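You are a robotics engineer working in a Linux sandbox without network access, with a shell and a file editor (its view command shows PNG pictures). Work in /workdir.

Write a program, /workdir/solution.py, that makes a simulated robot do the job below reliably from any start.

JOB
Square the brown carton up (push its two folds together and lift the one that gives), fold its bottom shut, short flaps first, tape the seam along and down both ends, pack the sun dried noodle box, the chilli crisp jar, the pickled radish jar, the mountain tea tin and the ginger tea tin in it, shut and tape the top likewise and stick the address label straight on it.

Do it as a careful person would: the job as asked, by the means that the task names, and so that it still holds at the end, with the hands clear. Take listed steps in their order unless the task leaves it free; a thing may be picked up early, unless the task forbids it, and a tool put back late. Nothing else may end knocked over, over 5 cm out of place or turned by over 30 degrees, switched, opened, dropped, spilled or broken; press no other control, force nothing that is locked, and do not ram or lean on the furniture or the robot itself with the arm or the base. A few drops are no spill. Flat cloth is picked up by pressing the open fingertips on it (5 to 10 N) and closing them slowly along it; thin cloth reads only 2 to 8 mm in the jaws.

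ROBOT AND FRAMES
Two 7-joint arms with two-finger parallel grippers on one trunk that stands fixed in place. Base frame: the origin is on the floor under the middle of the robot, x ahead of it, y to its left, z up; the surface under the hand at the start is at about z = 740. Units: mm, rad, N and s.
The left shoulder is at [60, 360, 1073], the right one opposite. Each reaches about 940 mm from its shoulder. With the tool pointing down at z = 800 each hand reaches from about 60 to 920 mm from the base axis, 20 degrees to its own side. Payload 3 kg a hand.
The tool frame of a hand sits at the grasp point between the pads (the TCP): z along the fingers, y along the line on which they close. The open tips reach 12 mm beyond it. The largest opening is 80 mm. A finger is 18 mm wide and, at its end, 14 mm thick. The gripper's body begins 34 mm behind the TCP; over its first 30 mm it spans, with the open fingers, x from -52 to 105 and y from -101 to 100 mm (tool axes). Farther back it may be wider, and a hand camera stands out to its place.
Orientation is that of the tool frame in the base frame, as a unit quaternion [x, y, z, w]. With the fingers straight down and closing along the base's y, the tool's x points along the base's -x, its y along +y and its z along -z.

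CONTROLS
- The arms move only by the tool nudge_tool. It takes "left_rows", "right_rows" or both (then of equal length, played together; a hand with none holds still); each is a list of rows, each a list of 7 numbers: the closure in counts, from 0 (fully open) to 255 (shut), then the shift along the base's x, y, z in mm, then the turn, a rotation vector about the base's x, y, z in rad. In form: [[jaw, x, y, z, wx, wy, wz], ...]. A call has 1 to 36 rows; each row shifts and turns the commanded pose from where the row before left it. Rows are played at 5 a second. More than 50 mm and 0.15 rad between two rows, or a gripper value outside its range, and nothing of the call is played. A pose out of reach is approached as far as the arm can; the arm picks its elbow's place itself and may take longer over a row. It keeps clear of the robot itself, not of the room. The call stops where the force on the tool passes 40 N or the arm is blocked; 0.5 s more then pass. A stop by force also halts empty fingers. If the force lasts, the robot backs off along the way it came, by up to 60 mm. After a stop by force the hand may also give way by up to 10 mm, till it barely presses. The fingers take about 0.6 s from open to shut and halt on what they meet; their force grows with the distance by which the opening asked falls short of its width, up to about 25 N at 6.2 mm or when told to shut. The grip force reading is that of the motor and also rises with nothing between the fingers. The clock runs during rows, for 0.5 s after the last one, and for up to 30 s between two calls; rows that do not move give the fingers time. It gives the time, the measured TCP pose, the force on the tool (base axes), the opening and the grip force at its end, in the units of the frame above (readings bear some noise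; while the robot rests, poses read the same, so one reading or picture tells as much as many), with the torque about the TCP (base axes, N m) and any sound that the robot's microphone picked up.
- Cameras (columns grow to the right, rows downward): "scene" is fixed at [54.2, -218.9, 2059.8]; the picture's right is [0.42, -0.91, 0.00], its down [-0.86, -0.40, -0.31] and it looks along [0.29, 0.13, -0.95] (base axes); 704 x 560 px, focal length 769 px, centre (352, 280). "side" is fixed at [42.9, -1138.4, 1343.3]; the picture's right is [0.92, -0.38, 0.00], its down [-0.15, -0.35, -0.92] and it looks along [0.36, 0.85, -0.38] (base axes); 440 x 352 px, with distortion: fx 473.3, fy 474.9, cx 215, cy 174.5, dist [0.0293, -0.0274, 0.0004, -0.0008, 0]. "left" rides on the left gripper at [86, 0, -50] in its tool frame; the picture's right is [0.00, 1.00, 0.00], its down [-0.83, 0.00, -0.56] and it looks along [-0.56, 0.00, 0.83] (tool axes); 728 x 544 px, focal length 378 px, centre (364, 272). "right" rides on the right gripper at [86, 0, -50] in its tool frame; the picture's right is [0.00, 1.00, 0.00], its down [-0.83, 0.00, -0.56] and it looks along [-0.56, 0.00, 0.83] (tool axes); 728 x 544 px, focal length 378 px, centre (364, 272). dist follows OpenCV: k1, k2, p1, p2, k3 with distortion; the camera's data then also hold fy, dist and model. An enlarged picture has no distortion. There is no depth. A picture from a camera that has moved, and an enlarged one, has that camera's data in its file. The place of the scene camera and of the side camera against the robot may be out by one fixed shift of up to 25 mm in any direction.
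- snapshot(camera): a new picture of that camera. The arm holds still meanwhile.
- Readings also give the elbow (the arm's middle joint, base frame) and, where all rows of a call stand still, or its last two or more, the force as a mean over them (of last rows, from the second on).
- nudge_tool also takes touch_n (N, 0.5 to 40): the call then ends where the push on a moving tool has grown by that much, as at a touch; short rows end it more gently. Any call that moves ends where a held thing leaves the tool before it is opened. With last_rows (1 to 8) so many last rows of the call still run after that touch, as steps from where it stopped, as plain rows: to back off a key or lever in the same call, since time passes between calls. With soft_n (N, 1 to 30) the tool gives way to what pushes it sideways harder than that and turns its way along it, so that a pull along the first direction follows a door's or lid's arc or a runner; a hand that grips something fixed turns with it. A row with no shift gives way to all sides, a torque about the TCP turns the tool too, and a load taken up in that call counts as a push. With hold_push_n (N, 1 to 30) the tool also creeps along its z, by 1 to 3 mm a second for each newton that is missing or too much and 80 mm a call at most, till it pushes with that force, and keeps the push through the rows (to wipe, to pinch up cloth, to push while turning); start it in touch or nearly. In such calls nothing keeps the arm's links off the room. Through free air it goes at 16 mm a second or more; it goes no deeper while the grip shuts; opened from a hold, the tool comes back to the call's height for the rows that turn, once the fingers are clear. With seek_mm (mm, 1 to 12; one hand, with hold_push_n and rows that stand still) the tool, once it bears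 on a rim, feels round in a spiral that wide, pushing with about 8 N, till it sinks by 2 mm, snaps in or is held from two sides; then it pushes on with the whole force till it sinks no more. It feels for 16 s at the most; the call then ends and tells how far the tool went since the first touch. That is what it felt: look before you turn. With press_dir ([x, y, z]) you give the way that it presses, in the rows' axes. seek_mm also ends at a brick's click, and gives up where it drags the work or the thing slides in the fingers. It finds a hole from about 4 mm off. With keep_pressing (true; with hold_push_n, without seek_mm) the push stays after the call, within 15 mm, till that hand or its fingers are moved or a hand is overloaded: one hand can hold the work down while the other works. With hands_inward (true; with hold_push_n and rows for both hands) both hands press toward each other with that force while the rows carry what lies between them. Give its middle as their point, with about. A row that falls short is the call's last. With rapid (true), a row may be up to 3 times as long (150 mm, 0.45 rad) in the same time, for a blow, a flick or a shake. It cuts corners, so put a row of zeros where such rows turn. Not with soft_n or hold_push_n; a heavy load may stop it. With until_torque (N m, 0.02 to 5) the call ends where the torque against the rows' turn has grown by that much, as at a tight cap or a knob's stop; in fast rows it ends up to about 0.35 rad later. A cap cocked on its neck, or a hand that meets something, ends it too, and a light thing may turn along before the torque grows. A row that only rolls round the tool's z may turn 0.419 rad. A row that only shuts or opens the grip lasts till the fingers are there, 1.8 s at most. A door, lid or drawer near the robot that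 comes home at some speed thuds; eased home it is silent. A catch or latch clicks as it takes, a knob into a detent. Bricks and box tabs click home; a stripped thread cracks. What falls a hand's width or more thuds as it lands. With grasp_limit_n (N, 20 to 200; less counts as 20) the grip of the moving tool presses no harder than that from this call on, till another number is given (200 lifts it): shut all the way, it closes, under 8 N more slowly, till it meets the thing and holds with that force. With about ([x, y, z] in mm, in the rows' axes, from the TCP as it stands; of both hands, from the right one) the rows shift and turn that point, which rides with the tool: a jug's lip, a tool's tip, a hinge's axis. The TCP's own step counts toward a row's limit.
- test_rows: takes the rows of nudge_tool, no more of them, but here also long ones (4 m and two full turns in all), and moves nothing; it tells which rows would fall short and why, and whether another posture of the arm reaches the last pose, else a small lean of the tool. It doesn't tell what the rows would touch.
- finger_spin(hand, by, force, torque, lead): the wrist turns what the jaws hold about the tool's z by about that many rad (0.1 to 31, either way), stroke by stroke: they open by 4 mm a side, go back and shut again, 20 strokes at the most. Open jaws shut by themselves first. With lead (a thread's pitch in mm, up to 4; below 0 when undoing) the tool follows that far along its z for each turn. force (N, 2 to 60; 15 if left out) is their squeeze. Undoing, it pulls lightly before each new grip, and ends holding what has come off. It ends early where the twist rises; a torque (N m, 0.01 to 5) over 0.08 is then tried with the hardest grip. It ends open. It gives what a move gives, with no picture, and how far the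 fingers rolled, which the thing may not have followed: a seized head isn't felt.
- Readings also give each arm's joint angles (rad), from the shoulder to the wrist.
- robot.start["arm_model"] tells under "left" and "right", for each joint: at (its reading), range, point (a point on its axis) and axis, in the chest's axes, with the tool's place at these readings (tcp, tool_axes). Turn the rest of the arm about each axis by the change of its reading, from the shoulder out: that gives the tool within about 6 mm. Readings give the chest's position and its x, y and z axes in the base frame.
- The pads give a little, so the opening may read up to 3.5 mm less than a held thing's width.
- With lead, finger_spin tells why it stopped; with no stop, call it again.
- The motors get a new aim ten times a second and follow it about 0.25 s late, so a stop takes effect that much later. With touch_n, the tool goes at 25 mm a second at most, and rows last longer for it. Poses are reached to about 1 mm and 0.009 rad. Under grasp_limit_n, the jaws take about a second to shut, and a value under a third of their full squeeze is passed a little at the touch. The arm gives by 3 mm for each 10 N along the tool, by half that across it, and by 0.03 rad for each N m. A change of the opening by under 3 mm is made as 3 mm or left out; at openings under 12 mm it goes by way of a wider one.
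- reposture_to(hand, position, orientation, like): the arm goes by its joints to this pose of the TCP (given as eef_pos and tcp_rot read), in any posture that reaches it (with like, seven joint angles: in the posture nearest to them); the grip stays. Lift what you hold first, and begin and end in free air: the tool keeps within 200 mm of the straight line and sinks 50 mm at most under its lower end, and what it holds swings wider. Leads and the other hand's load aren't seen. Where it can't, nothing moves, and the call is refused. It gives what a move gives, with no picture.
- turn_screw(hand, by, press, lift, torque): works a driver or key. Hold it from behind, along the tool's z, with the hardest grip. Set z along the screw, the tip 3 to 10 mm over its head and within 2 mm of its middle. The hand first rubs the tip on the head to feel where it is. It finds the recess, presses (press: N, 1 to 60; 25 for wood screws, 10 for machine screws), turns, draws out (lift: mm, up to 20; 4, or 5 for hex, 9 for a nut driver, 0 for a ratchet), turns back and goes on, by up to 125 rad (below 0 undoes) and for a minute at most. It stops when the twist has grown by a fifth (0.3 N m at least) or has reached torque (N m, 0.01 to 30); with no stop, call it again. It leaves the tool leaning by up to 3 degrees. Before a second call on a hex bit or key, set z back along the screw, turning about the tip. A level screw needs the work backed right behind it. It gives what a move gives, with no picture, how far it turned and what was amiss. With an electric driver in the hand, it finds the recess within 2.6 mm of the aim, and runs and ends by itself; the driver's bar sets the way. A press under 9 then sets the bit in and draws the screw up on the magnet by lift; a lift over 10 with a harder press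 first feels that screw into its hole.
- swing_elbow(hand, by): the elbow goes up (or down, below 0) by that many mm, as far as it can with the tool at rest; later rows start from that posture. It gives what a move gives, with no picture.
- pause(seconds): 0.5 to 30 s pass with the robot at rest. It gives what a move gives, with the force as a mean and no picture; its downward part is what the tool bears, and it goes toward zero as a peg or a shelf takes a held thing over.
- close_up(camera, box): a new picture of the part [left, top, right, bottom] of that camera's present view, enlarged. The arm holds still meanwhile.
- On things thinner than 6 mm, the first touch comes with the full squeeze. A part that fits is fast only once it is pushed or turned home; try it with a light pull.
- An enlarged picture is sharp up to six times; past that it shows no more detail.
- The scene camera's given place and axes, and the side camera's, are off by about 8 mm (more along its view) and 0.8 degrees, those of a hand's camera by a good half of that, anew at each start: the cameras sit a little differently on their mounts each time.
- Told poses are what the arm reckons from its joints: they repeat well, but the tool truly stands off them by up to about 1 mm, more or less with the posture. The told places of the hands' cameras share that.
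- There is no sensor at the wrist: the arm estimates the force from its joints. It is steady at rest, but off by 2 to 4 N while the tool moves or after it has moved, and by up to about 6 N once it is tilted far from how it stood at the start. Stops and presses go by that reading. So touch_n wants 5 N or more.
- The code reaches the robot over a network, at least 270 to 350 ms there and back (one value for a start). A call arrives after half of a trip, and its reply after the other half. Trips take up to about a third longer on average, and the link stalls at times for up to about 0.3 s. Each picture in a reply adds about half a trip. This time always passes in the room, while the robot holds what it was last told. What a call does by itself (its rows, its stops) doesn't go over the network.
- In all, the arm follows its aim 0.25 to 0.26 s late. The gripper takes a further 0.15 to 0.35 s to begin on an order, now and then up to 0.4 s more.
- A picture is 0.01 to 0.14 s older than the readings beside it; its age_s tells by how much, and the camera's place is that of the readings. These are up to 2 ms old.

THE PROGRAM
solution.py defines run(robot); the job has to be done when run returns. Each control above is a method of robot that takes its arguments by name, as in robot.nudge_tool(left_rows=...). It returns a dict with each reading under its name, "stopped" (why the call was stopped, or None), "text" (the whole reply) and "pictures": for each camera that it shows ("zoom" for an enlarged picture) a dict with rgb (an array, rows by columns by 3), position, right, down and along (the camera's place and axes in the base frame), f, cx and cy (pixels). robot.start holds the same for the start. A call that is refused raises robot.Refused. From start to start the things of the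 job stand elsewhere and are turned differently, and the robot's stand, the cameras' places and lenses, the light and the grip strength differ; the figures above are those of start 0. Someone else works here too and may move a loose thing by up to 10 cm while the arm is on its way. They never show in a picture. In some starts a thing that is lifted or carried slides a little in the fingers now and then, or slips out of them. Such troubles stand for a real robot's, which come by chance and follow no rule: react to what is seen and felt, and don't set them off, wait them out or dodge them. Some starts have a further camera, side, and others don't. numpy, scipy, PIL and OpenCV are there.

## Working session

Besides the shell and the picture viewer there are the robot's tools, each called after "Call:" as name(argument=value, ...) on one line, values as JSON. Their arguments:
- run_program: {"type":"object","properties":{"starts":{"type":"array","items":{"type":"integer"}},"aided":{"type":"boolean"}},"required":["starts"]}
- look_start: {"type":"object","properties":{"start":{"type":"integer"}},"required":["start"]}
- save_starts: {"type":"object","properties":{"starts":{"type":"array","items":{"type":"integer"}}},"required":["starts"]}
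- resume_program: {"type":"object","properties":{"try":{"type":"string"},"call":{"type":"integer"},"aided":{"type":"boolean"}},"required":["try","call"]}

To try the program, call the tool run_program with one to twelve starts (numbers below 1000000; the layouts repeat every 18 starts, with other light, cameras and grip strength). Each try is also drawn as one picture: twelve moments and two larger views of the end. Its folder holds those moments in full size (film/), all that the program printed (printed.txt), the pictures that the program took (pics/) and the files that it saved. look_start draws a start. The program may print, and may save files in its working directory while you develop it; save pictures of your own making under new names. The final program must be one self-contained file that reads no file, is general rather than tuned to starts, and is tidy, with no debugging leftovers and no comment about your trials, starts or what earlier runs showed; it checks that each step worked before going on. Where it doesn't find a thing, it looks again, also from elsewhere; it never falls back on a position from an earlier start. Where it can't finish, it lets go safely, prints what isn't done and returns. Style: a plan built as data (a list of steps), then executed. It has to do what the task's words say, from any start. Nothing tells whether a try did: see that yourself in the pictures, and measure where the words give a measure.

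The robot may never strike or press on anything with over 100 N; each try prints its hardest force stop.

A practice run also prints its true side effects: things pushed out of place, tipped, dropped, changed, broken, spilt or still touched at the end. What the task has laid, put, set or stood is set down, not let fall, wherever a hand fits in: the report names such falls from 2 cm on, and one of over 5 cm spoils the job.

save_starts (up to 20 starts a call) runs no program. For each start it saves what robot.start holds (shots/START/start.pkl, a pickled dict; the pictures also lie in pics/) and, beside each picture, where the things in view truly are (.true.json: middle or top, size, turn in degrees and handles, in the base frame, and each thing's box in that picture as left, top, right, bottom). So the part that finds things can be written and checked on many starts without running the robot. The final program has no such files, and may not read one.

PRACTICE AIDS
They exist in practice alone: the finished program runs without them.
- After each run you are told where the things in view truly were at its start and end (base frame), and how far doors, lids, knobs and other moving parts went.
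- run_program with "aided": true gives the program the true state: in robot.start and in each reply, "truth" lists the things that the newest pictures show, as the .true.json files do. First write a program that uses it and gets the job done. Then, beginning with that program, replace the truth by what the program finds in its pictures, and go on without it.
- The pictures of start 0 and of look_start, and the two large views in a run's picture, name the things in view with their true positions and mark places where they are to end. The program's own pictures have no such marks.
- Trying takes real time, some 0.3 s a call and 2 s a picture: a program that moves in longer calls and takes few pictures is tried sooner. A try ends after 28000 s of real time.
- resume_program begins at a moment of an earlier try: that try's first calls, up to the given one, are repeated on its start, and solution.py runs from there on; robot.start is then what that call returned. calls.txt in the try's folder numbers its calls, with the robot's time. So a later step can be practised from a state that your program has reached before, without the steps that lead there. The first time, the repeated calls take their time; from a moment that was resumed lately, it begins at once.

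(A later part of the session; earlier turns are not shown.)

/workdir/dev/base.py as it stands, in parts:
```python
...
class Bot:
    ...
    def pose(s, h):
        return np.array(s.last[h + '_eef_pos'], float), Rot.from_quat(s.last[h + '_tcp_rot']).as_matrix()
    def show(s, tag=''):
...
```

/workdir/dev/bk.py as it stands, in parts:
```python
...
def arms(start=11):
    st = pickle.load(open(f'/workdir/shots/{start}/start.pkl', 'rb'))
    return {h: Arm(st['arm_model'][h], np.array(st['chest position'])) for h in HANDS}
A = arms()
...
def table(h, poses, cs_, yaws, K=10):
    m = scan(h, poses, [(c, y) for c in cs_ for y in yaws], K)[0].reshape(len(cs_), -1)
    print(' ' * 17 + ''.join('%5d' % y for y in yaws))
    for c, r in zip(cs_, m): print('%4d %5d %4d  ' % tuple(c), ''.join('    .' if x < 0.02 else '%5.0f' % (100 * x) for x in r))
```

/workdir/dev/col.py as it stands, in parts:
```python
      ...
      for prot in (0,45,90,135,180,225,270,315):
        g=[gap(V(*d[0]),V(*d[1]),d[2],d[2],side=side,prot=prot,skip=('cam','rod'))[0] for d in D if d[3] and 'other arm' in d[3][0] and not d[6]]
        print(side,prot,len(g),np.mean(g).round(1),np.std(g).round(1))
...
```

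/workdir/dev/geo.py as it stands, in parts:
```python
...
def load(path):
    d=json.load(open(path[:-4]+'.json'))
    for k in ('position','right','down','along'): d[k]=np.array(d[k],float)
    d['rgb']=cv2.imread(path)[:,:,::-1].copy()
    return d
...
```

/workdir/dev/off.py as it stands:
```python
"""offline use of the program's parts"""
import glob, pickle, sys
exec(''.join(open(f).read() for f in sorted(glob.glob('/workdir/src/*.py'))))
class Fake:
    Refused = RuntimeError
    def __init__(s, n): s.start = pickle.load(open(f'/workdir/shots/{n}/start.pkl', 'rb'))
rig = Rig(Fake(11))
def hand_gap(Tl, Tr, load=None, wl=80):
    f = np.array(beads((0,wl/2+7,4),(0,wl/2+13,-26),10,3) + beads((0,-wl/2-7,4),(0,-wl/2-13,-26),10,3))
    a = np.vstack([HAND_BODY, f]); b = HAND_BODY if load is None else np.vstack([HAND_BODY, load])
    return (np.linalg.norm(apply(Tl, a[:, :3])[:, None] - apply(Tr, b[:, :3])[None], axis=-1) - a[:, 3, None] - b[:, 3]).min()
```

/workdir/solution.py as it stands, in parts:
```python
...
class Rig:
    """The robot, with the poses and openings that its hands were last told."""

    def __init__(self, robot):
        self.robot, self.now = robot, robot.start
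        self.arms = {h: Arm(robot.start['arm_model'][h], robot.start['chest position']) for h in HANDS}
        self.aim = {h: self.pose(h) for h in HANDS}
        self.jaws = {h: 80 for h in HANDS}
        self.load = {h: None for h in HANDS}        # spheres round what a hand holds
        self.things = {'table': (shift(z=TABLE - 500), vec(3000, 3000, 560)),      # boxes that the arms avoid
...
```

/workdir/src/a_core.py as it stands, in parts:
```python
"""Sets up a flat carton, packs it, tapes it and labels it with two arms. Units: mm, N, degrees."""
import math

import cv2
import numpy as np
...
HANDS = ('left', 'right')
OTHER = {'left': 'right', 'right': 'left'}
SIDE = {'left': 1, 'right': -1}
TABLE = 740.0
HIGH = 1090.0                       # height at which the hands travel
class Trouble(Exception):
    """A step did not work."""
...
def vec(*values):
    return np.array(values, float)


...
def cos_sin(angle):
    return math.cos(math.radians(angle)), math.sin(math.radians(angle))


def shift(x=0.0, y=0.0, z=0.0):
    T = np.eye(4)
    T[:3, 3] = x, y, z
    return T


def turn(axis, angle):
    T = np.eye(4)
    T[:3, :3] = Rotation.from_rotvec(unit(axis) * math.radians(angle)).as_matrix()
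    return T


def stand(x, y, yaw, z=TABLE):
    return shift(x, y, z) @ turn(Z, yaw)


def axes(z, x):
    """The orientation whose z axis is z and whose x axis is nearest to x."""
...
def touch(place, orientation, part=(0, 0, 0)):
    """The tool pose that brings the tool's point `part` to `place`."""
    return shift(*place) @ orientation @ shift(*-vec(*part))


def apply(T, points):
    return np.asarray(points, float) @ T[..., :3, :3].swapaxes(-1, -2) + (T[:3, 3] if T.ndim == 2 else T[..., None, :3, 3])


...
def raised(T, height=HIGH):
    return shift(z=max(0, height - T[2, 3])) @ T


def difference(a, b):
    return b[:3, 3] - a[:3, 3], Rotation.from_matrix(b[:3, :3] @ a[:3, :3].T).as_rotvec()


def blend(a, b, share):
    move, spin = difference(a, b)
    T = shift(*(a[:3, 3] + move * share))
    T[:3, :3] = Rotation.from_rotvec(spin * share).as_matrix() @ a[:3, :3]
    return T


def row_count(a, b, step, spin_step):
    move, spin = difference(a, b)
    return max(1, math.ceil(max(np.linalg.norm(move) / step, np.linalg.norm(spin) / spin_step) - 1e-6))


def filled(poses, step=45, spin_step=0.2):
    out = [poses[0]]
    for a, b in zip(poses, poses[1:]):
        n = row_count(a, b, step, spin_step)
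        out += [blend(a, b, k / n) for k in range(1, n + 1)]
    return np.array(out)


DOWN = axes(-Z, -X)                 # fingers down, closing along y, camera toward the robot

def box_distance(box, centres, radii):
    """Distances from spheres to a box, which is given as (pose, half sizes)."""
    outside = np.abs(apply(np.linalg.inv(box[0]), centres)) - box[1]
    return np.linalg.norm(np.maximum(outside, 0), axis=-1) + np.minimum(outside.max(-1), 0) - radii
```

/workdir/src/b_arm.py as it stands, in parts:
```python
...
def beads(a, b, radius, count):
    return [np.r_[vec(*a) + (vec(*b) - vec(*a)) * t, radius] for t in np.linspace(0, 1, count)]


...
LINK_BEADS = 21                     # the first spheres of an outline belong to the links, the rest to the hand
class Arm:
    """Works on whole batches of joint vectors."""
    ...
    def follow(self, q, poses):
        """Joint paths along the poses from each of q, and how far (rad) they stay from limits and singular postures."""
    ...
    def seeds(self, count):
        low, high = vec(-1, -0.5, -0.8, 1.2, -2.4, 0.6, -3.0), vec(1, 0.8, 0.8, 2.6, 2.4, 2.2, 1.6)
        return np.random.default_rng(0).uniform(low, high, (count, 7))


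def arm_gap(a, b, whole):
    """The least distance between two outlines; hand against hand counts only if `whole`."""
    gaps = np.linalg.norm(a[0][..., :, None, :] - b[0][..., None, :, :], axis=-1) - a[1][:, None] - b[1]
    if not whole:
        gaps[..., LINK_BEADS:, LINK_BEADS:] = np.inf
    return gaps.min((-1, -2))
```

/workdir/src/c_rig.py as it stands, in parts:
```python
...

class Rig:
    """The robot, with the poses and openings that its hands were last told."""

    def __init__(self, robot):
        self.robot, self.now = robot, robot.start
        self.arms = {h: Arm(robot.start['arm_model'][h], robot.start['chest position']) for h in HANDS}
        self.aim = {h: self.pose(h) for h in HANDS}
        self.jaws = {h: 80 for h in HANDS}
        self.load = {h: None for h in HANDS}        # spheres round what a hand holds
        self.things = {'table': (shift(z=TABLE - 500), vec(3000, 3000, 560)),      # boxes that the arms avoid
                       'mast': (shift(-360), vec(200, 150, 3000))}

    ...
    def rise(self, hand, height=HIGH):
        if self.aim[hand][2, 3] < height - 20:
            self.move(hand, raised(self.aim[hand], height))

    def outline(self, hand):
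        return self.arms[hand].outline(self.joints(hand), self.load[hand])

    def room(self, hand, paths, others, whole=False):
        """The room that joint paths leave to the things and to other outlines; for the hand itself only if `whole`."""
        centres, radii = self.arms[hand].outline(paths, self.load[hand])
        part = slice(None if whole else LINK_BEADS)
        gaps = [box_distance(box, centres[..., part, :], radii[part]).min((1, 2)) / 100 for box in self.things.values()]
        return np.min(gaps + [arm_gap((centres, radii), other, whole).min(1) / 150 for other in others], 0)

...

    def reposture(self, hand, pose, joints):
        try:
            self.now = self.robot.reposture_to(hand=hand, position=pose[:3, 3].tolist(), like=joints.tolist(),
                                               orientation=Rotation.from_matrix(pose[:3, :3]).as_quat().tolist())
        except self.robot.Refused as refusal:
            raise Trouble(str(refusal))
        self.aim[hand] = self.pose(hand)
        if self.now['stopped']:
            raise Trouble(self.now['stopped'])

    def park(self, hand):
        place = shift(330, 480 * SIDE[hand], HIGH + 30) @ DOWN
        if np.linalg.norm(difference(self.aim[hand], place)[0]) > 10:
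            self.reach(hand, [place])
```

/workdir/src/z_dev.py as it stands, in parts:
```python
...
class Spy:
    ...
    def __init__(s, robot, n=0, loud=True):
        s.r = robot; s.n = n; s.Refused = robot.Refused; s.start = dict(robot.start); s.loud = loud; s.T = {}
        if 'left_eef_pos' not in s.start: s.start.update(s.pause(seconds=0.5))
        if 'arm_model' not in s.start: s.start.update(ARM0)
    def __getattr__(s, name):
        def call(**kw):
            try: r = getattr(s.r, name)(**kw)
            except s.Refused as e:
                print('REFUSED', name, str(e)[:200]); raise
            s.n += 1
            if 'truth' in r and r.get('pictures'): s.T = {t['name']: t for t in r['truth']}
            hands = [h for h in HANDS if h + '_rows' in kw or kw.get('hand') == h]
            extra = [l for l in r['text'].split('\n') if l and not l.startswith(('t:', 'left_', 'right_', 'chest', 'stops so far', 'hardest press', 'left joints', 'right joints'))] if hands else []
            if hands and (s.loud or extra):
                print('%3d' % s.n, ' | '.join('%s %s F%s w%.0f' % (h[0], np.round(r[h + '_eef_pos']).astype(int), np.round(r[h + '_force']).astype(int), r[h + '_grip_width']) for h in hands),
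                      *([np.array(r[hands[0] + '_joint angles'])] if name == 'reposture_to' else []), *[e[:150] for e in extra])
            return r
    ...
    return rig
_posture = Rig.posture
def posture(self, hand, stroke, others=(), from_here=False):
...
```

```bash
cd /workdir; cat dev/fold.py dev/tip.py; cat runs/050*/printed.txt | tail -70
```

```text
class Box:
    """carton frame from the truth: u across the seam, v along it"""
    def __init__(s, b, which):
        s.b = b; s.which = which; s.look()
    def look(s, box=[60, 60, 330, 300], cam='side'):
        b = s.b
        b.snap(cam, ('left wall', s.which), box=box)
        T = b.T; k = 'brown carton back wall'
        if 'brown carton' in T and k in T:
            f, k = V(*T['brown carton']['centre']), V(*T[k]['centre'])
            s.c = (f + k) / 2; a = (T['brown carton']['yaw'] + 45) % 180 - 45 - 90
            s.Q = rot(Z, a); print('      box', s.c, 'yaw', a, 'tilt', T['brown carton']['tilt'])
    def P(s, u, v, z): return s.c + s.Q @ V(u, v, z)
def short_flap(b, B, side, amax=108, pre=3, off=28, h='right'):
    R = B.Q @ fzx(-Z, X)
    def P(a, pre):
        c, s = cs(a)
        return B.P(off, side * (100 - 71 * s + 4 * c + 2), 44 + 71 * c + 4 * s + 12 - pre), R
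    b.path(**{h: [P(0, -40) + (255,), P(0, -4)]})
    b.path(**{h: [P(0, pre)]}, step=3)
    b.path(**{h: [P(a, pre) for a in np.linspace(0, amax, 19)[1:]]}, step=8); B.b.snap('side', (B.which,), box=[60, 60, 330, 300])
    b.path(**{h: [P(a, 0) for a in np.linspace(amax, 45, 6)[1:]] + [(P(45, -70))]}, step=20)
def long_flap(b, B, side, R, k, v=0, a0=0, amax=90, pre=3, h='right', look=()):
    def P(a, pre):
        c, s = cs(a)
        return at(B.P(side * (70 - 71 * s + 4 * c - 2 + 6 * s), v, 48 + 71 * c + 4 * s - pre), R, k)
    b.path(**{h: [P(a0, -40) + (255,), P(a0, -4)]})
    b.path(**{h: [P(a0, pre)]}, step=3)
    for a1 in list(look) + [amax]:
        b.path(**{h: [P(a, pre * min(1, (95 - a) / 20)) for a in np.linspace(a0, a1, 2 + int((a1 - a0) / 6))[1:]]}, step=8, tag=str(a1)); a0 = a1
        b.snap('side', (B.which, 'left wall'), box=[60, 60, 330, 300]); print('      ', b.T['brown carton']['centre'])
    return P
def tip(b, cen, half, cen2, grip, r0=-45, e=30, jaw=80, pre=4.5, outline=None, snap=None, rp=0, fine=0):
    """cen: carton centre; half: half width across the hands; grip: (x, z) of the contact from the centre; outline: corners (x, z) from the centre"""
    def pose(phi, c, gap, up=0):
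        Q = rot(Y, phi); out = {}
        ce, se = cs(e)
        R = Q @ rot(Y, r0) @ fzx(V(0, -ce, -se), Z)
        out['left'] = at(c + Q @ V(grip[0], half + gap, grip[1]) + up * Z, R, [8, 0, 12]) + (jaw,)
        R = rot(Y, rp * (phi - 45)) @ rot(Z, 12) @ fzx(V(0, ce, -se), Z)
        k = min((V(8, 12, 12), V(8, -12, 12)), key=lambda v: -(R @ v)[1])
        out['right'] = at(c + Q @ V(grip[0], -half - gap, grip[1]) + up * Z, R, k) + (255,)
        return out
    def run(lst, **kw):
        b.path(left=[p['left'] for p in lst], right=[p['right'] for p in lst], **kw)
    P = pose(0, cen, 60, 130)
    b.repost('left', *P['left'][:2], [0.46, 0.07, 0.09, 2.7, 2.3, 1., -0.68]); b.repost('right', *P['right'][:2], [0.8, 0, -0.6, 2.8, 1.8, 1.1, 0])
    run([pose(0, cen, 40, 90), pose(0, cen, 25), pose(0, cen, 8)]); b.joints()
    run([pose(0, cen, -pre)], step=3)
    lst = []
    for phi in np.linspace(0, 90, 16):
        c = cen + (cen2 - cen) * phi / 90
        c[2] = 740 + 10 - min((rot(Y, phi) @ V(x, 0, z))[2] for x, z in outline)
        lst.append(pose(phi, c, -pre))
    if fine:
        for l in lst[:fine]:
            run([l], step=6); snap()
        return
    run(lst[:8], step=20)
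    if snap: snap()
    run(lst[8:], step=20)
    if snap: snap()
    run([pose(90, cen2 + 1 * Z, -pre)], step=3)
    run([pose(90, cen2, 10)], step=3); b.joints()
    run([pose(90, cen2, 40, 10), pose(90, cen2, 80, 110)])
 56 l [ 482 -165 1091] F[ 4  0 -1] w40 left joints allow a turn about the tool's z of: [3.142, -2.793]
 57 SNAP back b 0; front b 0; left b -0; left wall 87; right b 0
    carton [ 410.  -167.5  859. ] yaw 0.0 tilt 90 skew -7.0
 58 l [ 330  480 1120] F[ 2  0 -1] w40 [-0.  -0.9 -0.3  2.7 -0.2  1.4 -0.2]
 59 r [ 382 -273 1090] F[-1  0  1] w59 [ 0.3 -0.7 -0.   2.7 -0.   1.2  0.3]
 60 r [ 382 -273  992] F[ 1 -2  1] w0 right joints allow a turn about the tool's z of: [2.618, -4.712]
 61 r [ 382 -273  986] F[-1 -2  9] w0 right joints allow a turn about the tool's z of: [2.618, -4.712]
 62 r [ 382 -200  895] F[0 3 6] w0 right joints allow a turn about the tool's z of: [1.745, -4.887]
 63 r [ 382 -223 1038] F[-1 -1  0] w0 right joints allow a turn about the tool's z of: [2.618, -4.887]
 64 SNAP back b 0; front b 0; left b -0; left wall 88; right b 58
    carton [ 408.5 -165.5  859. ] yaw 0.0 tilt 90 skew -5.0
 65 r [ 382 -222 1090] F[1 1 0] w0 right joints allow a turn about the tool's z of: [2.618, -5.061]
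 66 r [ 330 -480 1120] F[1 0 1] w0 [-0.  -0.9 -0.3  2.7 -0.2  1.4 -0.2]
 67 l [ 380  -60 1090] F[ 2 -1 -1] w40 [ 0.9 -0.1  0.   2.1 -0.   1.1  0.9]
 68 l [382 -59 993] F[ 0 -2  0] w0 left joints allow a turn about the tool's z of: [4.538, -1.047]
 69 l [382 -59 986] F[0 0 6] w0 left joints allow a turn about the tool's z of: [4.538, -1.047]
 70 l [ 382 -132  896] F[1 0 6] w0 left joints allow a turn about the tool's z of: [5.236, -1.222]
 71 l [ 381 -110 1039] F[ 1  1 -3] w0 left joints allow a turn about the tool's z of: [4.538, -1.047]
 72 SNAP back b 0; front b 0; left b 58; left wall 88; right b 58
    carton [ 409.  -168.5  859. ] yaw 1.0 tilt 90 skew -3.512994222125217
 73 l [ 381 -110 1090] F[ 1  0 -1] w0 left joints allow a turn about the tool's z of: [4.538, -1.047]
 74 l [ 372 -169 1090] F[2 0 0] w0 [ 1.   0.2  0.1  1.8 -0.   1.2  1.1]
 75 l [ 370 -168  975] F[-1  0 -2] w80 left joints allow a turn about the tool's z of: [5.236, -1.047]
 76 l [ 370 -169  917] F[1 0 4] w79 left joints allow a turn about the tool's z of: [5.236, -1.047]
 77 r [ 483 -328 1090] F[1 3 2] w0 [-0.2  0.  -0.3  2.4  1.2  1.9  0.7]
 78 r [ 484 -328  961] F[1 3 2] w50 right joints allow a turn about the tool's z of: [1.571, -4.014]
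 79 r [ 483 -258  961] F[-1  3  2] w50 right joints allow a turn about the tool's z of: [1.571, -4.014]
 80 r [ 483 -258  961] F[-2  2  2] w3 right joints allow a turn about the tool's z of: [1.571, -4.014]
 81 r [ 436 -260  936] F[4 2 2] w3 right joints allow a turn about the tool's z of: [2.793, -2.793]
 82 l [ 441 -108  966] F[ 3 -2  0] w0 left joints allow a turn about the tool's z of: [5.061, -1.396]
 83 l [ 441 -108  948] F[ 2 -1  5] w0 left joints allow a turn about the tool's z of: [5.061, -1.396]
 84 r [ 435 -260  936] F[1 2 1] w12 right joints allow a turn about the tool's z of: [2.793, -2.793]
 85 r [ 437 -330  936] F[0 3 0] w12 right joints allow a turn about the tool's z of: [2.793, -2.793]
 86 l [ 442 -108  928] F[1 1 7] w0 left joints allow a turn about the tool's z of: [5.061, -1.396]
 87 r [ 340 -331  962] F[2 2 1] w50 right joints allow a turn about the tool's z of: [1.745, -3.84]
 88 r [ 339 -261  961] F[1 2 1] w50 right joints allow a turn about the tool's z of: [1.745, -3.84]
 89 r [ 339 -261  962] F[3 3 2] w3 right joints allow a turn about the tool's z of: [1.745, -3.84]
 90 r [ 387 -260  936] F[1 1 2] w3 right joints allow a turn about the tool's z of: [0.698, -4.887]
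 91 l [407 -98 970] F[0 0 0] w80 left joints allow a turn about the tool's z of: [3.142, -2.618]
 92 l [408 -98 942] F[ 1 -1  2] w80 left joints allow a turn about the tool's z of: [3.665, -2.793]
 93 r [ 387 -260  937] F[1 2 3] w12 right joints allow a turn about the tool's z of: [0.698, -4.887]
 94 r [ 387 -330  936] F[2 4 2] w12 right joints allow a turn about the tool's z of: [0.698, -4.887]
 95 l [408 -99 929] F[ 1 -1 14] w79 left joints allow a turn about the tool's z of: [3.665, -2.793]
 96 l [407 -98 995] F[ 1  0 -1] w80 left joints allow a turn about the tool's z of: [3.142, -2.618]
 97 SNAP back b 49; front b 36; left b 87; left wall 88; right b 88
    carton [ 418.  -166.5  859. ] yaw 1.0 tilt 90 skew -3.512994222125217
 98 l [ 407  -98 1090] F[ 1  0 -1] w80 left joints allow a turn about the tool's z of: [2.967, -2.618]
 99 l [ 330  480 1119] F[ 2 -2  0] w80 [-0.  -0.9 -0.3  2.7 -0.2  1.4 -0.2]
100 r [ 388 -330 1091] F[0 3 1] w12 right joints allow a turn about the tool's z of: [0.349, -6.283]
101 SNAP red tape gun [500.0, -369.0, 769.0] y7.0 t0
102 r [ 456 -392 1090] F[0 0 0] w12 [-0.6 -0.7  0.5  2.7  0.5  0.9 -0.6]
103 r [ 456 -392  839] F[ 1 -1  0] w50 right joints allow a turn about the tool's z of: [3.316, -4.363]
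104 r [ 459 -393  795] F[-1  0 -1] w50 right joints allow a turn about the tool's z of: [3.665, -4.712] the right forearm leant on something, up to 53 N stopped in row 5 (right hand): the arm was blocked (forearm on something outside); the commanded pose is now the measured one
Traceback (most recent call last):
  File "solution.py", line 521, in run
    take_gun(rig, true_gun(rig, (500, -369, 769))); snap(rig, ('tape',), around=(500, -369, 869))
    ~~~~~~~~^^^^^^^^^^^^^^^^^^^^^^^^^^^^^^^^^^^^^^
  File "solution.py", line 454, in take_gun
    rig.move('right', grasp, step=15)
    ~~~~~~~~^^^^^^^^^^^^^^^^^^^^^^^^^
  File "solution.py", line 248, in move
    return self.move_both({hand: points}, **options)
           ~~~~~~~~~~~~~~^^^^^^^^^^^^^^^^^^^^^^^^^^^
  File "solution.py", line 243, in move_both
    raise Trouble(self.now['stopped'] or 'a pose is out of reach')
<run_path>.Trouble: stopped in row 5 (right hand): the arm was blocked (forearm on something outside); the commanded pose is now the measured one
```

```bash
cd /workdir; python3 - <<'E'
p='src/a_core.py'; s=open(p).read()
old=s[s.index("def filled("):s.index("DOWN = axes")]
new='''def filled(ways, step, spin_step):
    """Equally long lists of poses for each hand, with poses between them so that no step is longer than given."""
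    out = {hand: [way[0]] for hand, way in ways.items()}
    for goals in list(zip(*ways.values()))[1:]:
        starts = [way[-1] for way in out.values()]
        n = max(row_count(a, b, step, spin_step) for a, b in zip(starts, goals))
        for way, a, b in zip(out.values(), starts, goals):
            way += [blend(a, b, k / n) for k in range(1, n + 1)]
    return out


'''
s=s.replace(old,new); open(p,'w').write(s)

p='src/c_rig.py'; s=open(p).read()
old=s[s.index("    def room("):s.index("    def reposture(")]
new='''    def room(self, hand, paths, touching):
        """A score for the room that joint paths leave to the things; the hand may come near those in `touching`."""
        centres, radii = self.arms[hand].outline(paths, self.load[hand])
        score = np.inf
        for name, box in self.things.items():
            gaps = box_distance(box, centres, radii).min(1)
            score = np.minimum(score, gaps[:, :LINK_BEADS].min(1) / 100)
            if name not in touching:
                score = np.minimum(score, gaps[:, LINK_BEADS:].min(1) / 60)
        return score

    def postures(self, hand, stroke, touching):
        """The best few distinct joint paths along the stroke, and their scores: over 0 is feasible, 0.6 is easy."""
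        arm = self.arms[hand]
        paths, margin = arm.follow(np.vstack([self.joints(hand), arm.seeds(39)]), np.array(stroke))
        good = np.argsort(-margin)[:max(1, (margin > 0).sum())]
        paths = paths[good]
        twist = 0.03 * np.abs(paths[..., [0, 2]]).max(1).sum(1) + 0.015 * np.abs(paths[..., 4]).max(1)
        score = np.minimum(np.minimum(margin[good], 0.6), self.room(hand, paths, touching)) + 0.05 - twist
        keep = []
        for i in np.argsort(-score):
            if len(keep) < 7 and all(np.abs(paths[i, 0] - paths[k, 0]).max() > 0.3 for k in keep):
                keep.append(i)
        return paths[keep], score[keep]

    def plan(self, ways, touching=('table', 'carton'), floor=-np.inf):
        """The score of strokes that one or both hands make together, and the joint angles to begin them with."""
        options = {}
        for hand, stroke in filled(ways, 70, 0.3).items():
            options[hand] = self.postures(hand, stroke, touching)
            if options[hand][1][0] < floor:
                return options[hand][1][0], None
        if len(ways) == 1:
            return options[hand][1][0], {hand: options[hand][0][0, 0]}
        (left, left_score), (right, right_score) = options['left'], options['right']
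        gap = arm_gap(self.arms['left'].outline(left[:, None, ::2], self.load['left']),
                      self.arms['right'].outline(right[None, :, ::2], self.load['right']), False).min(-1)
        score = np.minimum(np.minimum.outer(left_score, right_score), gap / 150) + 0.01 * np.add.outer(left_score, right_score)
        i, k = np.unravel_index(np.argmax(score), score.shape)
        return score[i, k], {'left': left[i, 0], 'right': right[k, 0]}

    def reach(self, ways, touching=('table', 'carton')):
        """Brings the hands through free air to the first poses of their strokes, in postures that suit all the rest."""
        score, joints = self.plan(ways, touching)
        if score < 0:
            raise Trouble('the arms cannot reach their work')
        for hand in HANDS:
            self.rise(hand)
        for hand, stroke in ways.items():
            lead = np.linspace(self.joints(hand), joints[hand], 10)
            if arm_gap(self.arms[hand].outline(lead, self.load[hand]), self.outline(OTHER[hand]), True).min() < 60:
                if np.linalg.norm(difference(self.aim[OTHER[hand]], PARKED[OTHER[hand]])[0]) > 10 and hand == next(iter(ways)):
                    self.park(OTHER[hand])
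            self.reposture(hand, stroke[0], joints[hand])

'''
s=s.replace(old,new)
old=s[s.index("    def park("):]
new='''    def park(self, hand):
        self.rise(hand)
        if np.linalg.norm(difference(self.aim[hand], PARKED[hand])[0]) > 10:
            self.reposture(hand, PARKED[hand], vec(0, -0.9, -0.3 * SIDE[hand], 2.7, -0.2 * SIDE[hand], 1.4, 0))
'''
s=s.replace(old,new)
s=s.replace("class Rig:","PARKED = {hand: shift(330, 480 * SIDE[hand], HIGH + 30) @ DOWN for hand in HANDS}\n\n\nclass Rig:")
s=s.replace("(shift(z=TABLE - 500), vec(3000, 3000, 560))","(shift(z=TABLE - 500), vec(3000, 3000, 510))")
open(p,'w').write(s)
E
grep -n "330" runs/050*/printed.txt
```

```text
3: 47 r [ 330 -481 1120] F[0 0 1] w59 [-0.  -0.9 -0.3  2.7 -0.2  1.4 -0.2]
15: 58 l [ 330  480 1120] F[ 2  0 -1] w40 [-0.  -0.9 -0.3  2.7 -0.2  1.4 -0.2]
24: 66 r [ 330 -480 1120] F[1 0 1] w0 [-0.  -0.9 -0.3  2.7 -0.2  1.4 -0.2]
44: 85 r [ 437 -330  936] F[0 3 0] w12 right joints allow a turn about the tool's z of: [2.793, -2.793]
53: 94 r [ 387 -330  936] F[2 4 2] w12 right joints allow a turn about the tool's z of: [0.698, -4.887]
59: 99 l [ 330  480 1119] F[ 2 -2  0] w80 [-0.  -0.9 -0.3  2.7 -0.2  1.4 -0.2]
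60:100 r [ 388 -330 1091] F[0 3 1] w12 right joints allow a turn about the tool's z of: [0.349, -6.283]
```

```bash
cd /workdir; python3 - <<'E'
p='src/b_arm.py'; s=open(p).read()
old=s[s.index("def arm_gap("):]
new='''def arm_room(a, b):
    """A score for the room between two outlines. The hands may come nearer to each other than the links."""
    gaps = np.linalg.norm(a[0][..., :, None, :] - b[0][..., None, :, :], axis=-1) - a[1][:, None] - b[1]
    hands = gaps[..., LINK_BEADS:, LINK_BEADS:].min((-1, -2))
    links = np.minimum(gaps[..., :LINK_BEADS, :].min((-1, -2)), gaps[..., :LINK_BEADS].min((-1, -2)))
    return np.minimum(hands / 40, links / 150)
'''
s=s.replace(old,new); open(p,'w').write(s)
p='src/a_core.py'; s=open(p).read()
s=s.replace("import math\n","import math\nfrom typing import NamedTuple\n"); open(p,'w').write(s)
E
cat > src/c_rig.py <<'E'


# ---------------------------------------------------------------- moving

class Move(NamedTuple):
    ways: dict                      # for one or both hands, equally long lists of poses or of (pose, opening)
    step: float = 45                # the longest row
    width: tuple = None             # the openings between which the jaws must then hold something


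def go(hand, *points, step=45, width=None):
    return Move({hand: points}, step, width)


def pose_of(point):
    return point[0] if isinstance(point, tuple) else point


def strokes(moves):
    """Equally long lists of the poses through which the moves lead each hand."""
    now = {hand: pose_of(way[0]) for move in moves[::-1] for hand, way in move.ways.items()}
    ways = {hand: [] for move in moves for hand in move.ways}
    for move in moves:
        count = len(next(iter(move.ways.values())))
        for k in range(count - 1, -1, -3)[::-1]:
            now.update({hand: pose_of(way[k]) for hand, way in move.ways.items()})
            for hand in ways:
                ways[hand].append(now[hand])
    return {hand: [pose_of(next(m.ways[hand][0] for m in moves if hand in m.ways))] + way for hand, way in ways.items()}


PARKED = {hand: shift(330, 480 * SIDE[hand], HIGH + 30) @ DOWN for hand in HANDS}
WORK = ('table', 'carton')


class Rig:
    """The robot, with the poses and openings that its hands were last told."""

    def __init__(self, robot):
        self.robot, self.now = robot, robot.start
        self.arms = {h: Arm(robot.start['arm_model'][h], robot.start['chest position']) for h in HANDS}
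        self.aim = {h: self.pose(h) for h in HANDS}
        self.jaws = {h: 80 for h in HANDS}
        self.load = {h: None for h in HANDS}        # spheres round what a hand holds
        self.things = {'table': (shift(z=TABLE - 500), vec(3000, 3000, 510)),      # boxes that the arms avoid
                       'mast': (shift(-360), vec(200, 150, 3000))}

    def pose(self, hand):
        T = shift(*self.now[hand + '_eef_pos'])
        T[:3, :3] = Rotation.from_quat(self.now[hand + '_tcp_rot']).as_matrix()
        return T

    def joints(self, hand):
        return np.array(self.now[hand + '_joint angles'])

    def force(self, hand):
        return np.array(self.now[hand + '_force'])

    def width(self, hand):
        return self.now[hand + '_grip_width']

    def outline(self, hand, joints=None):
        return self.arms[hand].outline(self.joints(hand) if joints is None else joints, self.load[hand])

    def nudge(self, move, **options):
        """Plays one move. False if it ended at a touch that was asked for."""
        rows, aim = {h: [] for h in move.ways}, dict(self.aim)
        for points in zip(*move.ways.values()):
            goals = {}
            for hand, point in zip(rows, points):
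                goals[hand], self.jaws[hand] = point if isinstance(point, tuple) else (point, self.jaws[hand])
            n = max(row_count(aim[h], goals[h], move.step, 0.14) for h in rows)
            for hand in rows:
                closure = round(255 * (1 - self.jaws[hand] / 80))
                rows[hand] += [[closure] + (np.concatenate(difference(aim[hand], goals[hand])) / n).tolist()] * n
            aim.update(goals)
        for first in range(0, max(map(len, rows.values())), 36):
            self.now = self.robot.nudge_tool(**{h + '_rows': rows[h][first:first + 36] for h in rows}, **options)
            if self.now['stopped'] or 'out of reach' in self.now['text'] or 'other arm' in self.now['text']:
                self.aim = {h: self.pose(h) for h in HANDS}
                if 'touch_n' in options and 'limit' not in (self.now['stopped'] or 'limit'):
                    return False
                raise Trouble(self.now['stopped'] or 'a pose is out of reach')
        self.aim = aim
        if move.width and not all(move.width[0] < self.width(h) < move.width[1] for h in rows):
            raise Trouble('the jaws do not hold what they should')
        return True

    def play(self, moves):
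        for move in moves:
            self.nudge(move)

    def rise(self, hand):
        if self.aim[hand][2, 3] < HIGH - 60:
            self.nudge(go(hand, raised(self.aim[hand])))

    def reposture(self, hand, pose, joints):
        try:
            self.now = self.robot.reposture_to(hand=hand, position=pose[:3, 3].tolist(), like=joints.tolist(),
                                               orientation=Rotation.from_matrix(pose[:3, :3]).as_quat().tolist())
        except self.robot.Refused as refusal:
            raise Trouble(str(refusal))
        self.aim[hand] = self.pose(hand)
        if self.now['stopped']:
            raise Trouble(self.now['stopped'])

    def park(self, hand):
        self.rise(hand)
        if np.linalg.norm(difference(self.aim[hand], PARKED[hand])[0]) > 10:
            self.reposture(hand, PARKED[hand], vec(0, -0.9, 0, 2.7, 0, 1.4, 0))

    def room(self, hand, paths, touching):
        """A score for the room that joint paths leave to the things; the hand may come near those in `touching`."""
        centres, radii = self.outline(hand, paths)
        score = np.inf
        for name, box in self.things.items():
            gaps = box_distance(box, centres, radii).min(1)
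            score = np.minimum(score, gaps[:, :LINK_BEADS].min(1) / 100)
            if name not in touching:
                score = np.minimum(score, gaps[:, LINK_BEADS:].min(1) / 60)
        return score

    def postures(self, hand, stroke, touching):
        """The best few distinct joint paths along the stroke, and their scores: over 0 is feasible, 0.6 is easy."""
        arm = self.arms[hand]
        paths, margin = arm.follow(np.vstack([self.joints(hand), arm.seeds(39)]), np.array(stroke))
        twist = 0.03 * np.abs(paths[..., [0, 2]]).max(1).sum(1) + 0.015 * np.abs(paths[..., 4]).max(1)
        good = np.argsort(-margin)[:max(1, (margin > 0).sum())]
        paths, score = paths[good], np.minimum(margin[good], 0.6)
        score = np.minimum(score, self.room(hand, paths, touching)) + 0.05 - twist[good]
        keep = []
        for i in np.argsort(-score):
            if len(keep) < 6 and all(np.abs(paths[i, 0] - paths[k, 0]).max() > 0.3 for k in keep):
                keep.append(i)
        return paths[keep], score[keep]

    def rate(self, moves, touching=WORK, floor=-np.inf):
        """The score of the moves and the joint angles to begin them with. Gives up on scores under `floor`."""
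        options = {}
        for hand, stroke in filled(strokes(moves), 70, 0.3).items():
            paths, scores = options[hand] = self.postures(hand, stroke, touching)
            if scores[0] < floor:
                return scores[0], None
        if len(options) == 1:
            return scores[0], {hand: paths[0, 0]}
        (left, left_scores), (right, right_scores) = options['left'], options['right']
        room = arm_room(self.outline('left', left[:, None, ::2]), self.outline('right', right[None, :, ::2])).min(-1)
        score = np.minimum(np.minimum.outer(left_scores, right_scores), room)
        i, k = np.unravel_index(np.argmax(score + 0.05 * (room + np.add.outer(left_scores, right_scores))), score.shape)
        return score[i, k], {'left': left[i, 0], 'right': right[k, 0]}

    def choose(self, variants, touching=WORK, floor=-np.inf, enough=0.5):
        """Of several lists of moves, the best one: (score, joint angles, moves)."""
        best = floor, None, None
        for moves in variants:
            score, joints = self.rate(moves, touching, best[0])
            if score > best[0]:
                best = score, joints, moves
            if best[0] >= enough:
                break
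        return best

    def reach(self, variants, touching=WORK):
        """Chooses among the variants, brings the hands to its first poses through free air and gives its moves."""
        score, joints, moves = self.choose(variants, touching, 0)
        if moves is None:
            raise Trouble('the arms cannot reach their work')
        for hand in HANDS:
            self.rise(hand)
        ways = strokes(moves)
        for k, hand in enumerate(ways):
            lead = self.outline(hand, np.linspace(self.joints(hand), joints[hand], 10))
            if k == 0 and (len(ways) == 1 or arm_room(lead, self.outline(OTHER[hand])).min() < 0.6):
                self.park(OTHER[hand])
            self.reposture(hand, ways[hand][0], joints[hand])
        return moves

    def perform(self, variants, touching=WORK):
        self.play(self.reach(variants, touching))
E
cat > src/e_carton.py <<'E'


# ---------------------------------------------------------------- moves on the carton. Its frame has the origin in
# the middle of the walls, x across the seam and away from the robot, y along the seam, z toward the flaps at hand

BOTTOM_UP, UPRIGHT = TABLE + 119, TABLE + 52        # height of that origin
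LID = 52                                            # outer face of the shut flaps
ACROSS = axes(-Z, Y)                                # fingers down, closing across the seam
CARD = (1.5, 8)                                     # what the jaws read on a flap


def placed(frame, moves):
    """The moves, given in the frame's axes, in those of the base."""
    def place(point):
        return (frame @ point[0], point[1]) if isinstance(point, tuple) else frame @ point
    return [move._replace(ways={h: [place(p) for p in way] for h, way in move.ways.items()}) for move in moves]


def from_above(moves):
    """The moves, with each hand coming down from the travelling height and going up to it again."""
    ways = strokes(moves)
    return ([go(h, raised(way[0])) for h, way in ways.items()] + moves
            + [go(h, raised(way[-1])) for h, way in ways.items()])


def clear_of_table(carton, foot, gap):
    """The carton's pose, moved up or down till its lowest edge is `gap` over the table."""
    lowest = min(apply(carton, (x, 0, z))[2] for x in (-74, 74) for z in (-foot, 119))
    return shift(z=TABLE + gap - lowest) @ carton


def stand_up(lying, goal, hand, camera):
    """Takes the lying carton by its upper long flap and stands it at the goal with that flap up."""
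    foot, pitch = goal[2, 3] - TABLE, 35

    def rolled(angle):
        return lying @ shift(-74, 0, -foot) @ turn(Y, angle) @ shift(74, 0, foot)

    def on_flap(carton, skew=0):
        return carton @ shift(72, 0, 100) @ turn(Y, skew) @ axes(-Z, camera * Y)

    start, end = on_flap(lying, pitch), on_flap(goal)
    lift = [(on_flap(rolled(a), pitch - a), 7 + 28 * math.tan(math.radians(pitch - a))) for a in range(0, pitch + 1, 5)]
    carry = [on_flap(clear_of_table(blend(rolled(pitch), goal, s), foot, 14)) for s in np.linspace(0, 1, 9)]
    return from_above([go(hand, (shift(*lying[:3, 2] * 55) @ start, 80), step=30), go(hand, start, step=30),
                       go(hand, lift[0]), go(hand, *lift[1:], step=8), go(hand, (lift[-1][0], 0), width=CARD),
                       go(hand, *carry, step=20, width=CARD), go(hand, end, step=4), go(hand, (end, 40))])


def fold_short_flap(carton, hand, side, peak=108):
    """The shut fingers take a short flap by its free edge and crease it past the flat."""
    def on_edge(angle, press):
        c, s = cos_sin(angle)
        return shift(-28, side * (102 - 71 * s + 4 * c), 56 + 71 * c + 4 * s - press) @ DOWN

    return from_above(placed(carton, [
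        go(hand, (on_edge(0, -7), 0)), go(hand, on_edge(0, 3.5), step=3),
        go(hand, *[on_edge(a, 3.5) for a in np.linspace(0, peak, 19)[1:]], step=8),
        go(hand, *[on_edge(a, 0) for a in np.linspace(peak, 45, 6)[1:]], on_edge(45, -70), step=20)]))


def fold_long_flaps(carton, hand, pitch=0):
    """This hand rolls each long flap in by its end while the other holds down what is folded."""
    holder, end = OTHER[hand], SIDE[hand]

    def pinch(side, angle, out=0):
        c, s = cos_sin(pitch)
        return (shift(70 * side, 0, 48) @ turn(Y, -angle * side) @ shift(2 * side, end * (91 + out), 54)
                @ axes(vec(0, -end * c, -s), Z))

    def roll(side):
        return [go(hand, (pinch(side, 0, 70), 50), step=30), go(hand, pinch(side, 0), step=20),
                go(hand, (pinch(side, 0), 0), width=CARD), go(hand, *[pinch(side, a) for a in np.linspace(5, 60, 12)])]

    def leave(side):
        return [go(hand, (pinch(side, 60), 12)), go(hand, pinch(side, 60, 70), step=15)]

    def on_far_flap(height):
        return touch((36, -60 * end, LID + height), turn(Y, 25) @ DOWN, (-8, 0, 12))

    def on_short_flaps(height):
        return shift(-38, 0, 56 + height) @ DOWN

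    def on_both(height):
        return shift(0, -70 * end, 60 + height) @ axes(-Z, -end * Y)

    return from_above(placed(carton, [
        go(holder, (on_short_flaps(60), 80)), go(holder, on_short_flaps(0), step=10), *roll(1),
        go(holder, on_short_flaps(104)), go(holder, (on_far_flap(95), 0), on_far_flap(40)),
        go(holder, on_far_flap(21), step=8), *leave(1), go(holder, on_far_flap(-1), step=6), *roll(-1),
        go(holder, (on_far_flap(75), 50), step=30), go(holder, on_both(75), on_both(50), step=30),
        go(holder, on_both(22), step=8), *leave(-1), go(holder, on_both(2), step=6), go(holder, on_both(75), step=15)]))


DROOP = 19                                          # the tape gun sags till its handle lies on the hand's camera
GUN_IN_HAND = turn(Y, DROOP)                        # gun axes: x toward the handle's tail, z toward the plate
ROLLER = vec(-186, -34.4, 0)
GUN_BODY = np.array(beads((113, 0, 0), (-10, 0, 0), 19, 6) + beads((-150, -15, -12), (-180, -28, -12), 19, 2)
                    + beads((-150, -15, 12), (-180, -28, 12), 19, 2)
                    + [[30 * math.cos(a) - 78, 30 * math.sin(a) + 27, 0, 34] for a in np.arange(6) * math.pi / 3])
GUN_BODY[:, :3] = apply(GUN_IN_HAND, GUN_BODY[:, :3])


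def gun_pose(along, height, slope):
    """The roller's axis `along` the pull, which runs toward -y; the handle rises at `slope` over the pull."""
    c, s = cos_sin(slope)
    return touch((0, -along, height), axes(-X, vec(0, -c, s)), ROLLER) @ np.linalg.inv(GUN_IN_HAND)


def holder_pose(along, height, bearing, lean, camera):
    """One open finger on each long flap, the hand leaning toward `bearing`."""
    return (shift(0, -along, LID + height) @ turn(Z, bearing) @ turn(X, -lean) @ axes(-Z, camera * Y)
            @ shift(-8 * camera, 0, -12))


def gun_grasp(gun, lean):
    """`gun` has its origin under the roll's middle and its x toward the roller."""
    return gun @ shift(-78, -27.3, 29) @ DOWN @ turn(Y, -lean)


def take_gun(gun, lean):
    grasp = gun_grasp(gun, lean)
    return from_above([go('right', (shift(z=70) @ grasp, 50)), go('right', grasp, step=15),
                       go('right', (grasp, 0), width=(17, 30)), go('right', shift(z=100) @ grasp, step=8, width=(17, 30))])
E
rm src/f_steps.py
python3 - <<'E'
p='/workdir/src/z_dev.py'; s=open(p).read()
s=s[:s.index("_posture = Rig.posture")]+'''_choose = Rig.choose
def choose(self, variants, touching=WORK, floor=-np.inf, enough=0.5):
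    variants = list(variants); r = _choose(self, variants, touching, floor, enough)
    if floor == 0 and (r[0] < 0.4 or len(variants) > 1): print('    score %.2f' % r[0], [i for i, v in enumerate(variants) if v is r[2]], r[1])
    return r
Rig.choose = choose
'''
open(p,'w').write(s)
E
cat > /tmp/tape.py <<'E'
def tape(carton, bearing, lean, camera):
    def hold(height, along=70): return holder_pose(along, height, bearing, lean, camera)
    def gun(*points, step): return go('right', *[gun_pose(*p) for p in points], step=step)
    aside = shift(*(carton[:3, :3].T @ vec(-50, 170, 40)))
    corner = [(-104 - 12 * cos_sin(a)[0], 52 + 12 * cos_sin(a)[1], 95 + a / 9) for a in (0, 30, 60, 90)]
    return placed(carton, [
        gun((-150, 110, 95), step=45), go('left', (aside @ hold(75), 70)), gun((-150, 2, 95), step=25),
        go('left', hold(75), hold(60)), go('left', hold(-2), step=6),
        gun((-120, 2, 95), step=15), gun((-98, 2, 95), step=3), gun((-102, 10, 95), (-102, 36, 95), (-114, 48, 95), step=4),
        gun(*corner, (-98, 60, 105), (-88, 60, 105), step=4), go('left', hold(30), step=10), go('left', hold(75)), go('left', aside @ hold(75)),
        gun((0, 60, 82), step=8), gun((98, 60, 60), step=8), gun((112, 52, 35), step=4), gun((112, 0, 35), step=4), gun((112, 0, 65), step=4)])
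HOLDS = [(b, l, c) for b in (55, 90, 25) for l in (25, 45) for c in (-1, 1)]
E
cat > /tmp/o.py <<'E'
exec(open('/workdir/dev/off.py').read()); exec(open('/tmp/tape.py').read())
from multiprocessing import Pool
rig.things['leaflet'] = (stand(774,-150,0, 873) @ shift(-48) @ turn(Y, 20), vec(5, 210, 141))
rig.things['feeder']=(stand(660,147,4,777),vec(60,60,38))
def job(a):
    F=stand(*a,BOTTOM_UP); rig.things['carton']=(F,vec(76,106,70)); rig.load['right']=None
    t=time.time()
    f=[rig.rate(fold_long_flaps(F,h,p),floor=0)[0] for h in HANDS for p in (0,25)]
    if max(f)<0.15: return a,f,None
    rig.load['right']=GUN_BODY; t1=time.time()
    V=[tape(F,*h) for h in HOLDS]; s,q,m=rig.choose(V,floor=0)
    return a,f,(round(s,2),[HOLDS[i] for i,v in enumerate(V) if v is m],round(t1-t,1),round(time.time()-t1,1))
with Pool(2) as p:
    for a,f,t in p.map(job,[(x,y,w) for x in (390,430,470) for y in (-180,-130,-80) for w in (-45,-30,-15,0,20,40)]):
        if t: print(a,' '.join('%.2f'%v for v in f),t)
E
OMP_NUM_THREADS=1 python3 /tmp/o.py
```

```text
    score 0.36 [4] {'left': array([ 1.2, -0.4, -0.2,  2.7, -0.6,  0.5, -2.2]), 'right': array([0.2, 0.5, 0.3, 1.4, 0.9, 1.9, 1.1])}
    score 0.37 [6] {'left': array([ 1.1, -0.3, -0.1,  2.7, -1.2,  0.6, -1.4]), 'right': array([0. , 0.6, 0.7, 1.4, 0.6, 2. , 1.2])}
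    score 0.23 [7] {'left': array([ 0. , -0.6,  1.1,  2.6, -0.5,  0.5,  1.5]), 'right': array([0.1, 0.7, 0.8, 1.3, 0.5, 2.1, 1.1])}
    score 0.00 [] None
    score 0.00 [] None
    score 0.08 [1] {'left': array([ 0.5, -0.7,  0.5,  2.8,  0.8,  0.7, -1.1]), 'right': array([0.2, 0.5, 0.3, 1.5, 1. , 1.7, 1.2])}
    score 0.32 [9] {'left': array([ 0.5, -0.5,  0.3,  2.7,  0.7,  0.7, -1.3]), 'right': array([0.3, 0.6, 0.3, 1.3, 0.9, 1.9, 1.2])}
    score 0.27 [7] {'left': array([-0.4, -0.5,  1.4,  2.4, -0.5,  0.5,  1.5]), 'right': array([0. , 0.7, 0.8, 1.3, 0.4, 2.2, 1.1])}
    score 0.00 [] None
    score 0.00 [] None
    score 0.39 [4] {'left': array([ 1.1, -0.3, -0.1,  2.6, -0.5,  0.5, -2.4]), 'right': array([0. , 0.7, 0.6, 1.2, 0.7, 1.9, 1.2])}
    score 0.43 [6] {'left': array([ 1. , -0.3, -0.1,  2.6, -1.3,  0.5, -1.4]), 'right': array([-0. ,  0.9,  0.9,  1.1,  0.4,  2. ,  1.3])}
    score 0.33 [7] {'left': array([-0.2, -0.6,  1.2,  2.6, -0.4,  0.4,  1.4]), 'right': array([0.1, 0.9, 1. , 1.1, 0.4, 2.2, 1.3])}
    score 0.33 [1] {'left': array([-0.5, -0.6,  1.4,  2.3,  1. ,  0.6, -0.6]), 'right': array([0. , 0.9, 0.7, 1. , 0.5, 2.2, 1.2])}
    score 0.00 [] None
    score 0.00 [] None
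    score 0.00 [] None
    score 0.00 [] None
    score 0.00 [] None
    score 0.34 [7] {'left': array([-0.2, -0.5,  1.3,  2.5, -0.4,  0.5,  1.5]), 'right': array([0.1, 0.5, 0.7, 1.5, 0.6, 2.2, 1. ])}
    score 0.00 [] None
    score 0.00 [] None
    score 0.26 [5] {'left': array([ 0.7, -0.5,  0.3,  2.7, -0.3,  0.5,  0.9]), 'right': array([0.3, 0.7, 0.5, 1.2, 0.7, 2. , 1.2])}
    score 0.00 [] None
    score 0.00 [] None
    score 0.41 [6] {'left': array([ 1.1, -0.2, -0.1,  2.5, -1.4,  0.3, -1.5]), 'right': array([-0.3,  0.7,  0.9,  1.4,  0.5,  1.9,  1.3])}
    score 0.48 [6] {'left': array([ 1. , -0.2,  0. ,  2.5, -1.2,  0.5, -1.4]), 'right': array([-0.1,  0.8,  0.9,  1.3,  0.5,  2.1,  1.2])}
    score 0.00 [] None
    score 0.20 [1] {'left': array([ 0.7, -0.5,  0.2,  2.8,  0.6,  0.6, -1. ]), 'right': array([0.2, 0.6, 0.3, 1.3, 1. , 1.8, 1.3])}
    score 0.33 [9] {'left': array([ 0.4, -0.4,  0.4,  2.6,  0.8,  0.8, -1.4]), 'right': array([0.3, 0.7, 0.2, 1.1, 0.9, 2. , 1.2])}
    score 0.29 [1] {'left': array([-0.1, -0.7,  1. ,  2.7,  1. ,  0.7, -0.7]), 'right': array([0.3, 0.9, 0.6, 0.9, 0.6, 2.1, 1.3])}
    score 0.11 [6] {'left': array([-0.1, -0.6,  1. ,  2.7, -0.4,  0.3, -1.8]), 'right': array([0.3, 1. , 0.7, 0.8, 0.5, 2.3, 1.3])}
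    score 0.00 [] None
    score 0.22 [1] {'left': array([-0.3, -0.5,  1.2,  2.5,  0.9,  0.6, -0.7]), 'right': array([0.2, 1. , 0.7, 0.7, 0.5, 2.2, 1.4])}
    score 0.00 [] None
    score 0.00 [] None
(390, -180, 0) 0.18 -0.07 0.17 -0.07 (np.float64(0.34), [(90, 45, 1)], 1.2, 2.2)
(390, -180, 20) -1.20 -10.54 0.47 -0.07 (0, [], 0.9, 2.4)
(390, -180, 40) -6.96 -3.24 0.42 -0.07 (0, [], 1.0, 1.0)
(390, -130, -30) 0.16 -0.07 -0.79 -5.71 (np.float64(0.36), [(90, 25, -1)], 1.0, 1.9)
(390, -130, -15) 0.20 -0.07 -5.58 -16.33 (np.float64(0.37), [(90, 45, -1)], 1.0, 1.9)
(390, -130, 0) 0.16 -0.07 0.12 -0.07 (np.float64(0.23), [(90, 45, 1)], 1.1, 2.2)
(390, -130, 20) -1.20 -11.51 0.43 -0.07 (0, [], 1.0, 2.2)
(390, -130, 40) -8.41 -1.99 0.23 -0.07 (0, [], 1.0, 1.0)
(390, -80, -45) 0.22 -0.07 -28.01 -16.68 (np.float64(0.08), [(55, 25, 1)], 0.9, 1.9)
(390, -80, -30) 0.24 -0.07 -1.19 -10.14 (np.float64(0.32), [(25, 25, 1)], 0.8, 1.7)
(390, -80, -15) 0.27 -0.07 -0.39 -9.93 (np.float64(0.26), [(90, 25, 1)], 0.9, 1.8)
(390, -80, 20) -2.63 -7.97 0.41 -0.07 (0, [], 0.9, 2.2)
(390, -80, 40) -11.66 -2.45 0.23 -0.07 (0, [], 0.9, 0.9)
(430, -180, -30) 0.21 -0.07 -1.16 -10.79 (np.float64(0.41), [(90, 45, -1)], 0.9, 2.1)
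(430, -180, -15) 0.26 -0.07 0.03 -3.46 (np.float64(0.48), [(90, 45, -1)], 1.0, 2.0)
(430, -180, 0) 0.28 -0.07 0.28 -0.07 (np.float64(0.27), [(90, 45, 1)], 1.1, 2.4)
(430, -180, 20) 0.00 -11.19 0.48 -0.07 (0, [], 1.1, 2.4)
(430, -180, 40) -9.45 -1.08 0.19 -0.07 (0, [], 0.9, 1.0)
(430, -130, -30) 0.25 -0.07 -0.11 -4.50 (np.float64(0.39), [(90, 25, -1)], 1.0, 1.9)
(430, -130, -15) 0.31 -0.07 -0.85 -5.76 (np.float64(0.43), [(90, 45, -1)], 0.9, 2.0)
(430, -130, 0) 0.27 -0.07 0.23 -0.07 (np.float64(0.33), [(90, 45, 1)], 1.2, 2.3)
(430, -130, 20) 0.06 -8.22 0.42 -0.07 (0, [], 1.1, 2.2)
(430, -80, -45) 0.16 -0.07 -13.45 -17.72 (np.float64(0.2), [(55, 25, 1)], 0.9, 2.0)
(430, -80, -30) 0.28 -0.07 -7.11 -5.40 (np.float64(0.33), [(25, 25, 1)], 1.0, 1.9)
(430, -80, -15) 0.33 -0.07 -1.32 -10.18 (np.float64(0.29), [(55, 25, 1)], 1.0, 2.2)
(430, -80, 0) 0.22 -0.07 0.21 -0.07 (np.float64(0.11), [(90, 45, -1)], 1.2, 2.2)
(430, -80, 20) -0.07 -4.32 0.40 -0.07 (0, [], 1.0, 2.3)
(470, -180, -15) 0.28 -0.07 0.14 -0.07 (np.float64(0.33), [(55, 25, 1)], 1.2, 2.2)
(470, -180, 0) 0.40 -0.07 0.38 -0.07 (0, [], 1.2, 2.4)
(470, -180, 20) 0.10 -8.67 0.46 -0.07 (0, [], 1.1, 2.4)
(470, -130, -15) 0.29 -0.07 0.11 -0.07 (np.float64(0.22), [(55, 25, 1)], 1.1, 2.0)
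(470, -130, 0) 0.36 -0.07 0.34 -0.07 (0, [], 1.1, 2.1)
(470, -130, 20) 0.16 -5.54 0.40 -0.07 (0, [], 1.1, 1.0)
(470, -80, -15) 0.30 -0.07 0.07 -0.13 (0, [], 1.1, 0.7)
(470, -80, 0) 0.34 -0.07 0.33 -0.07 (0, [], 1.2, 0.6)
(470, -80, 20) 0.07 -1.96 0.38 -0.07 (0, [], 1.0, 0.6)
```

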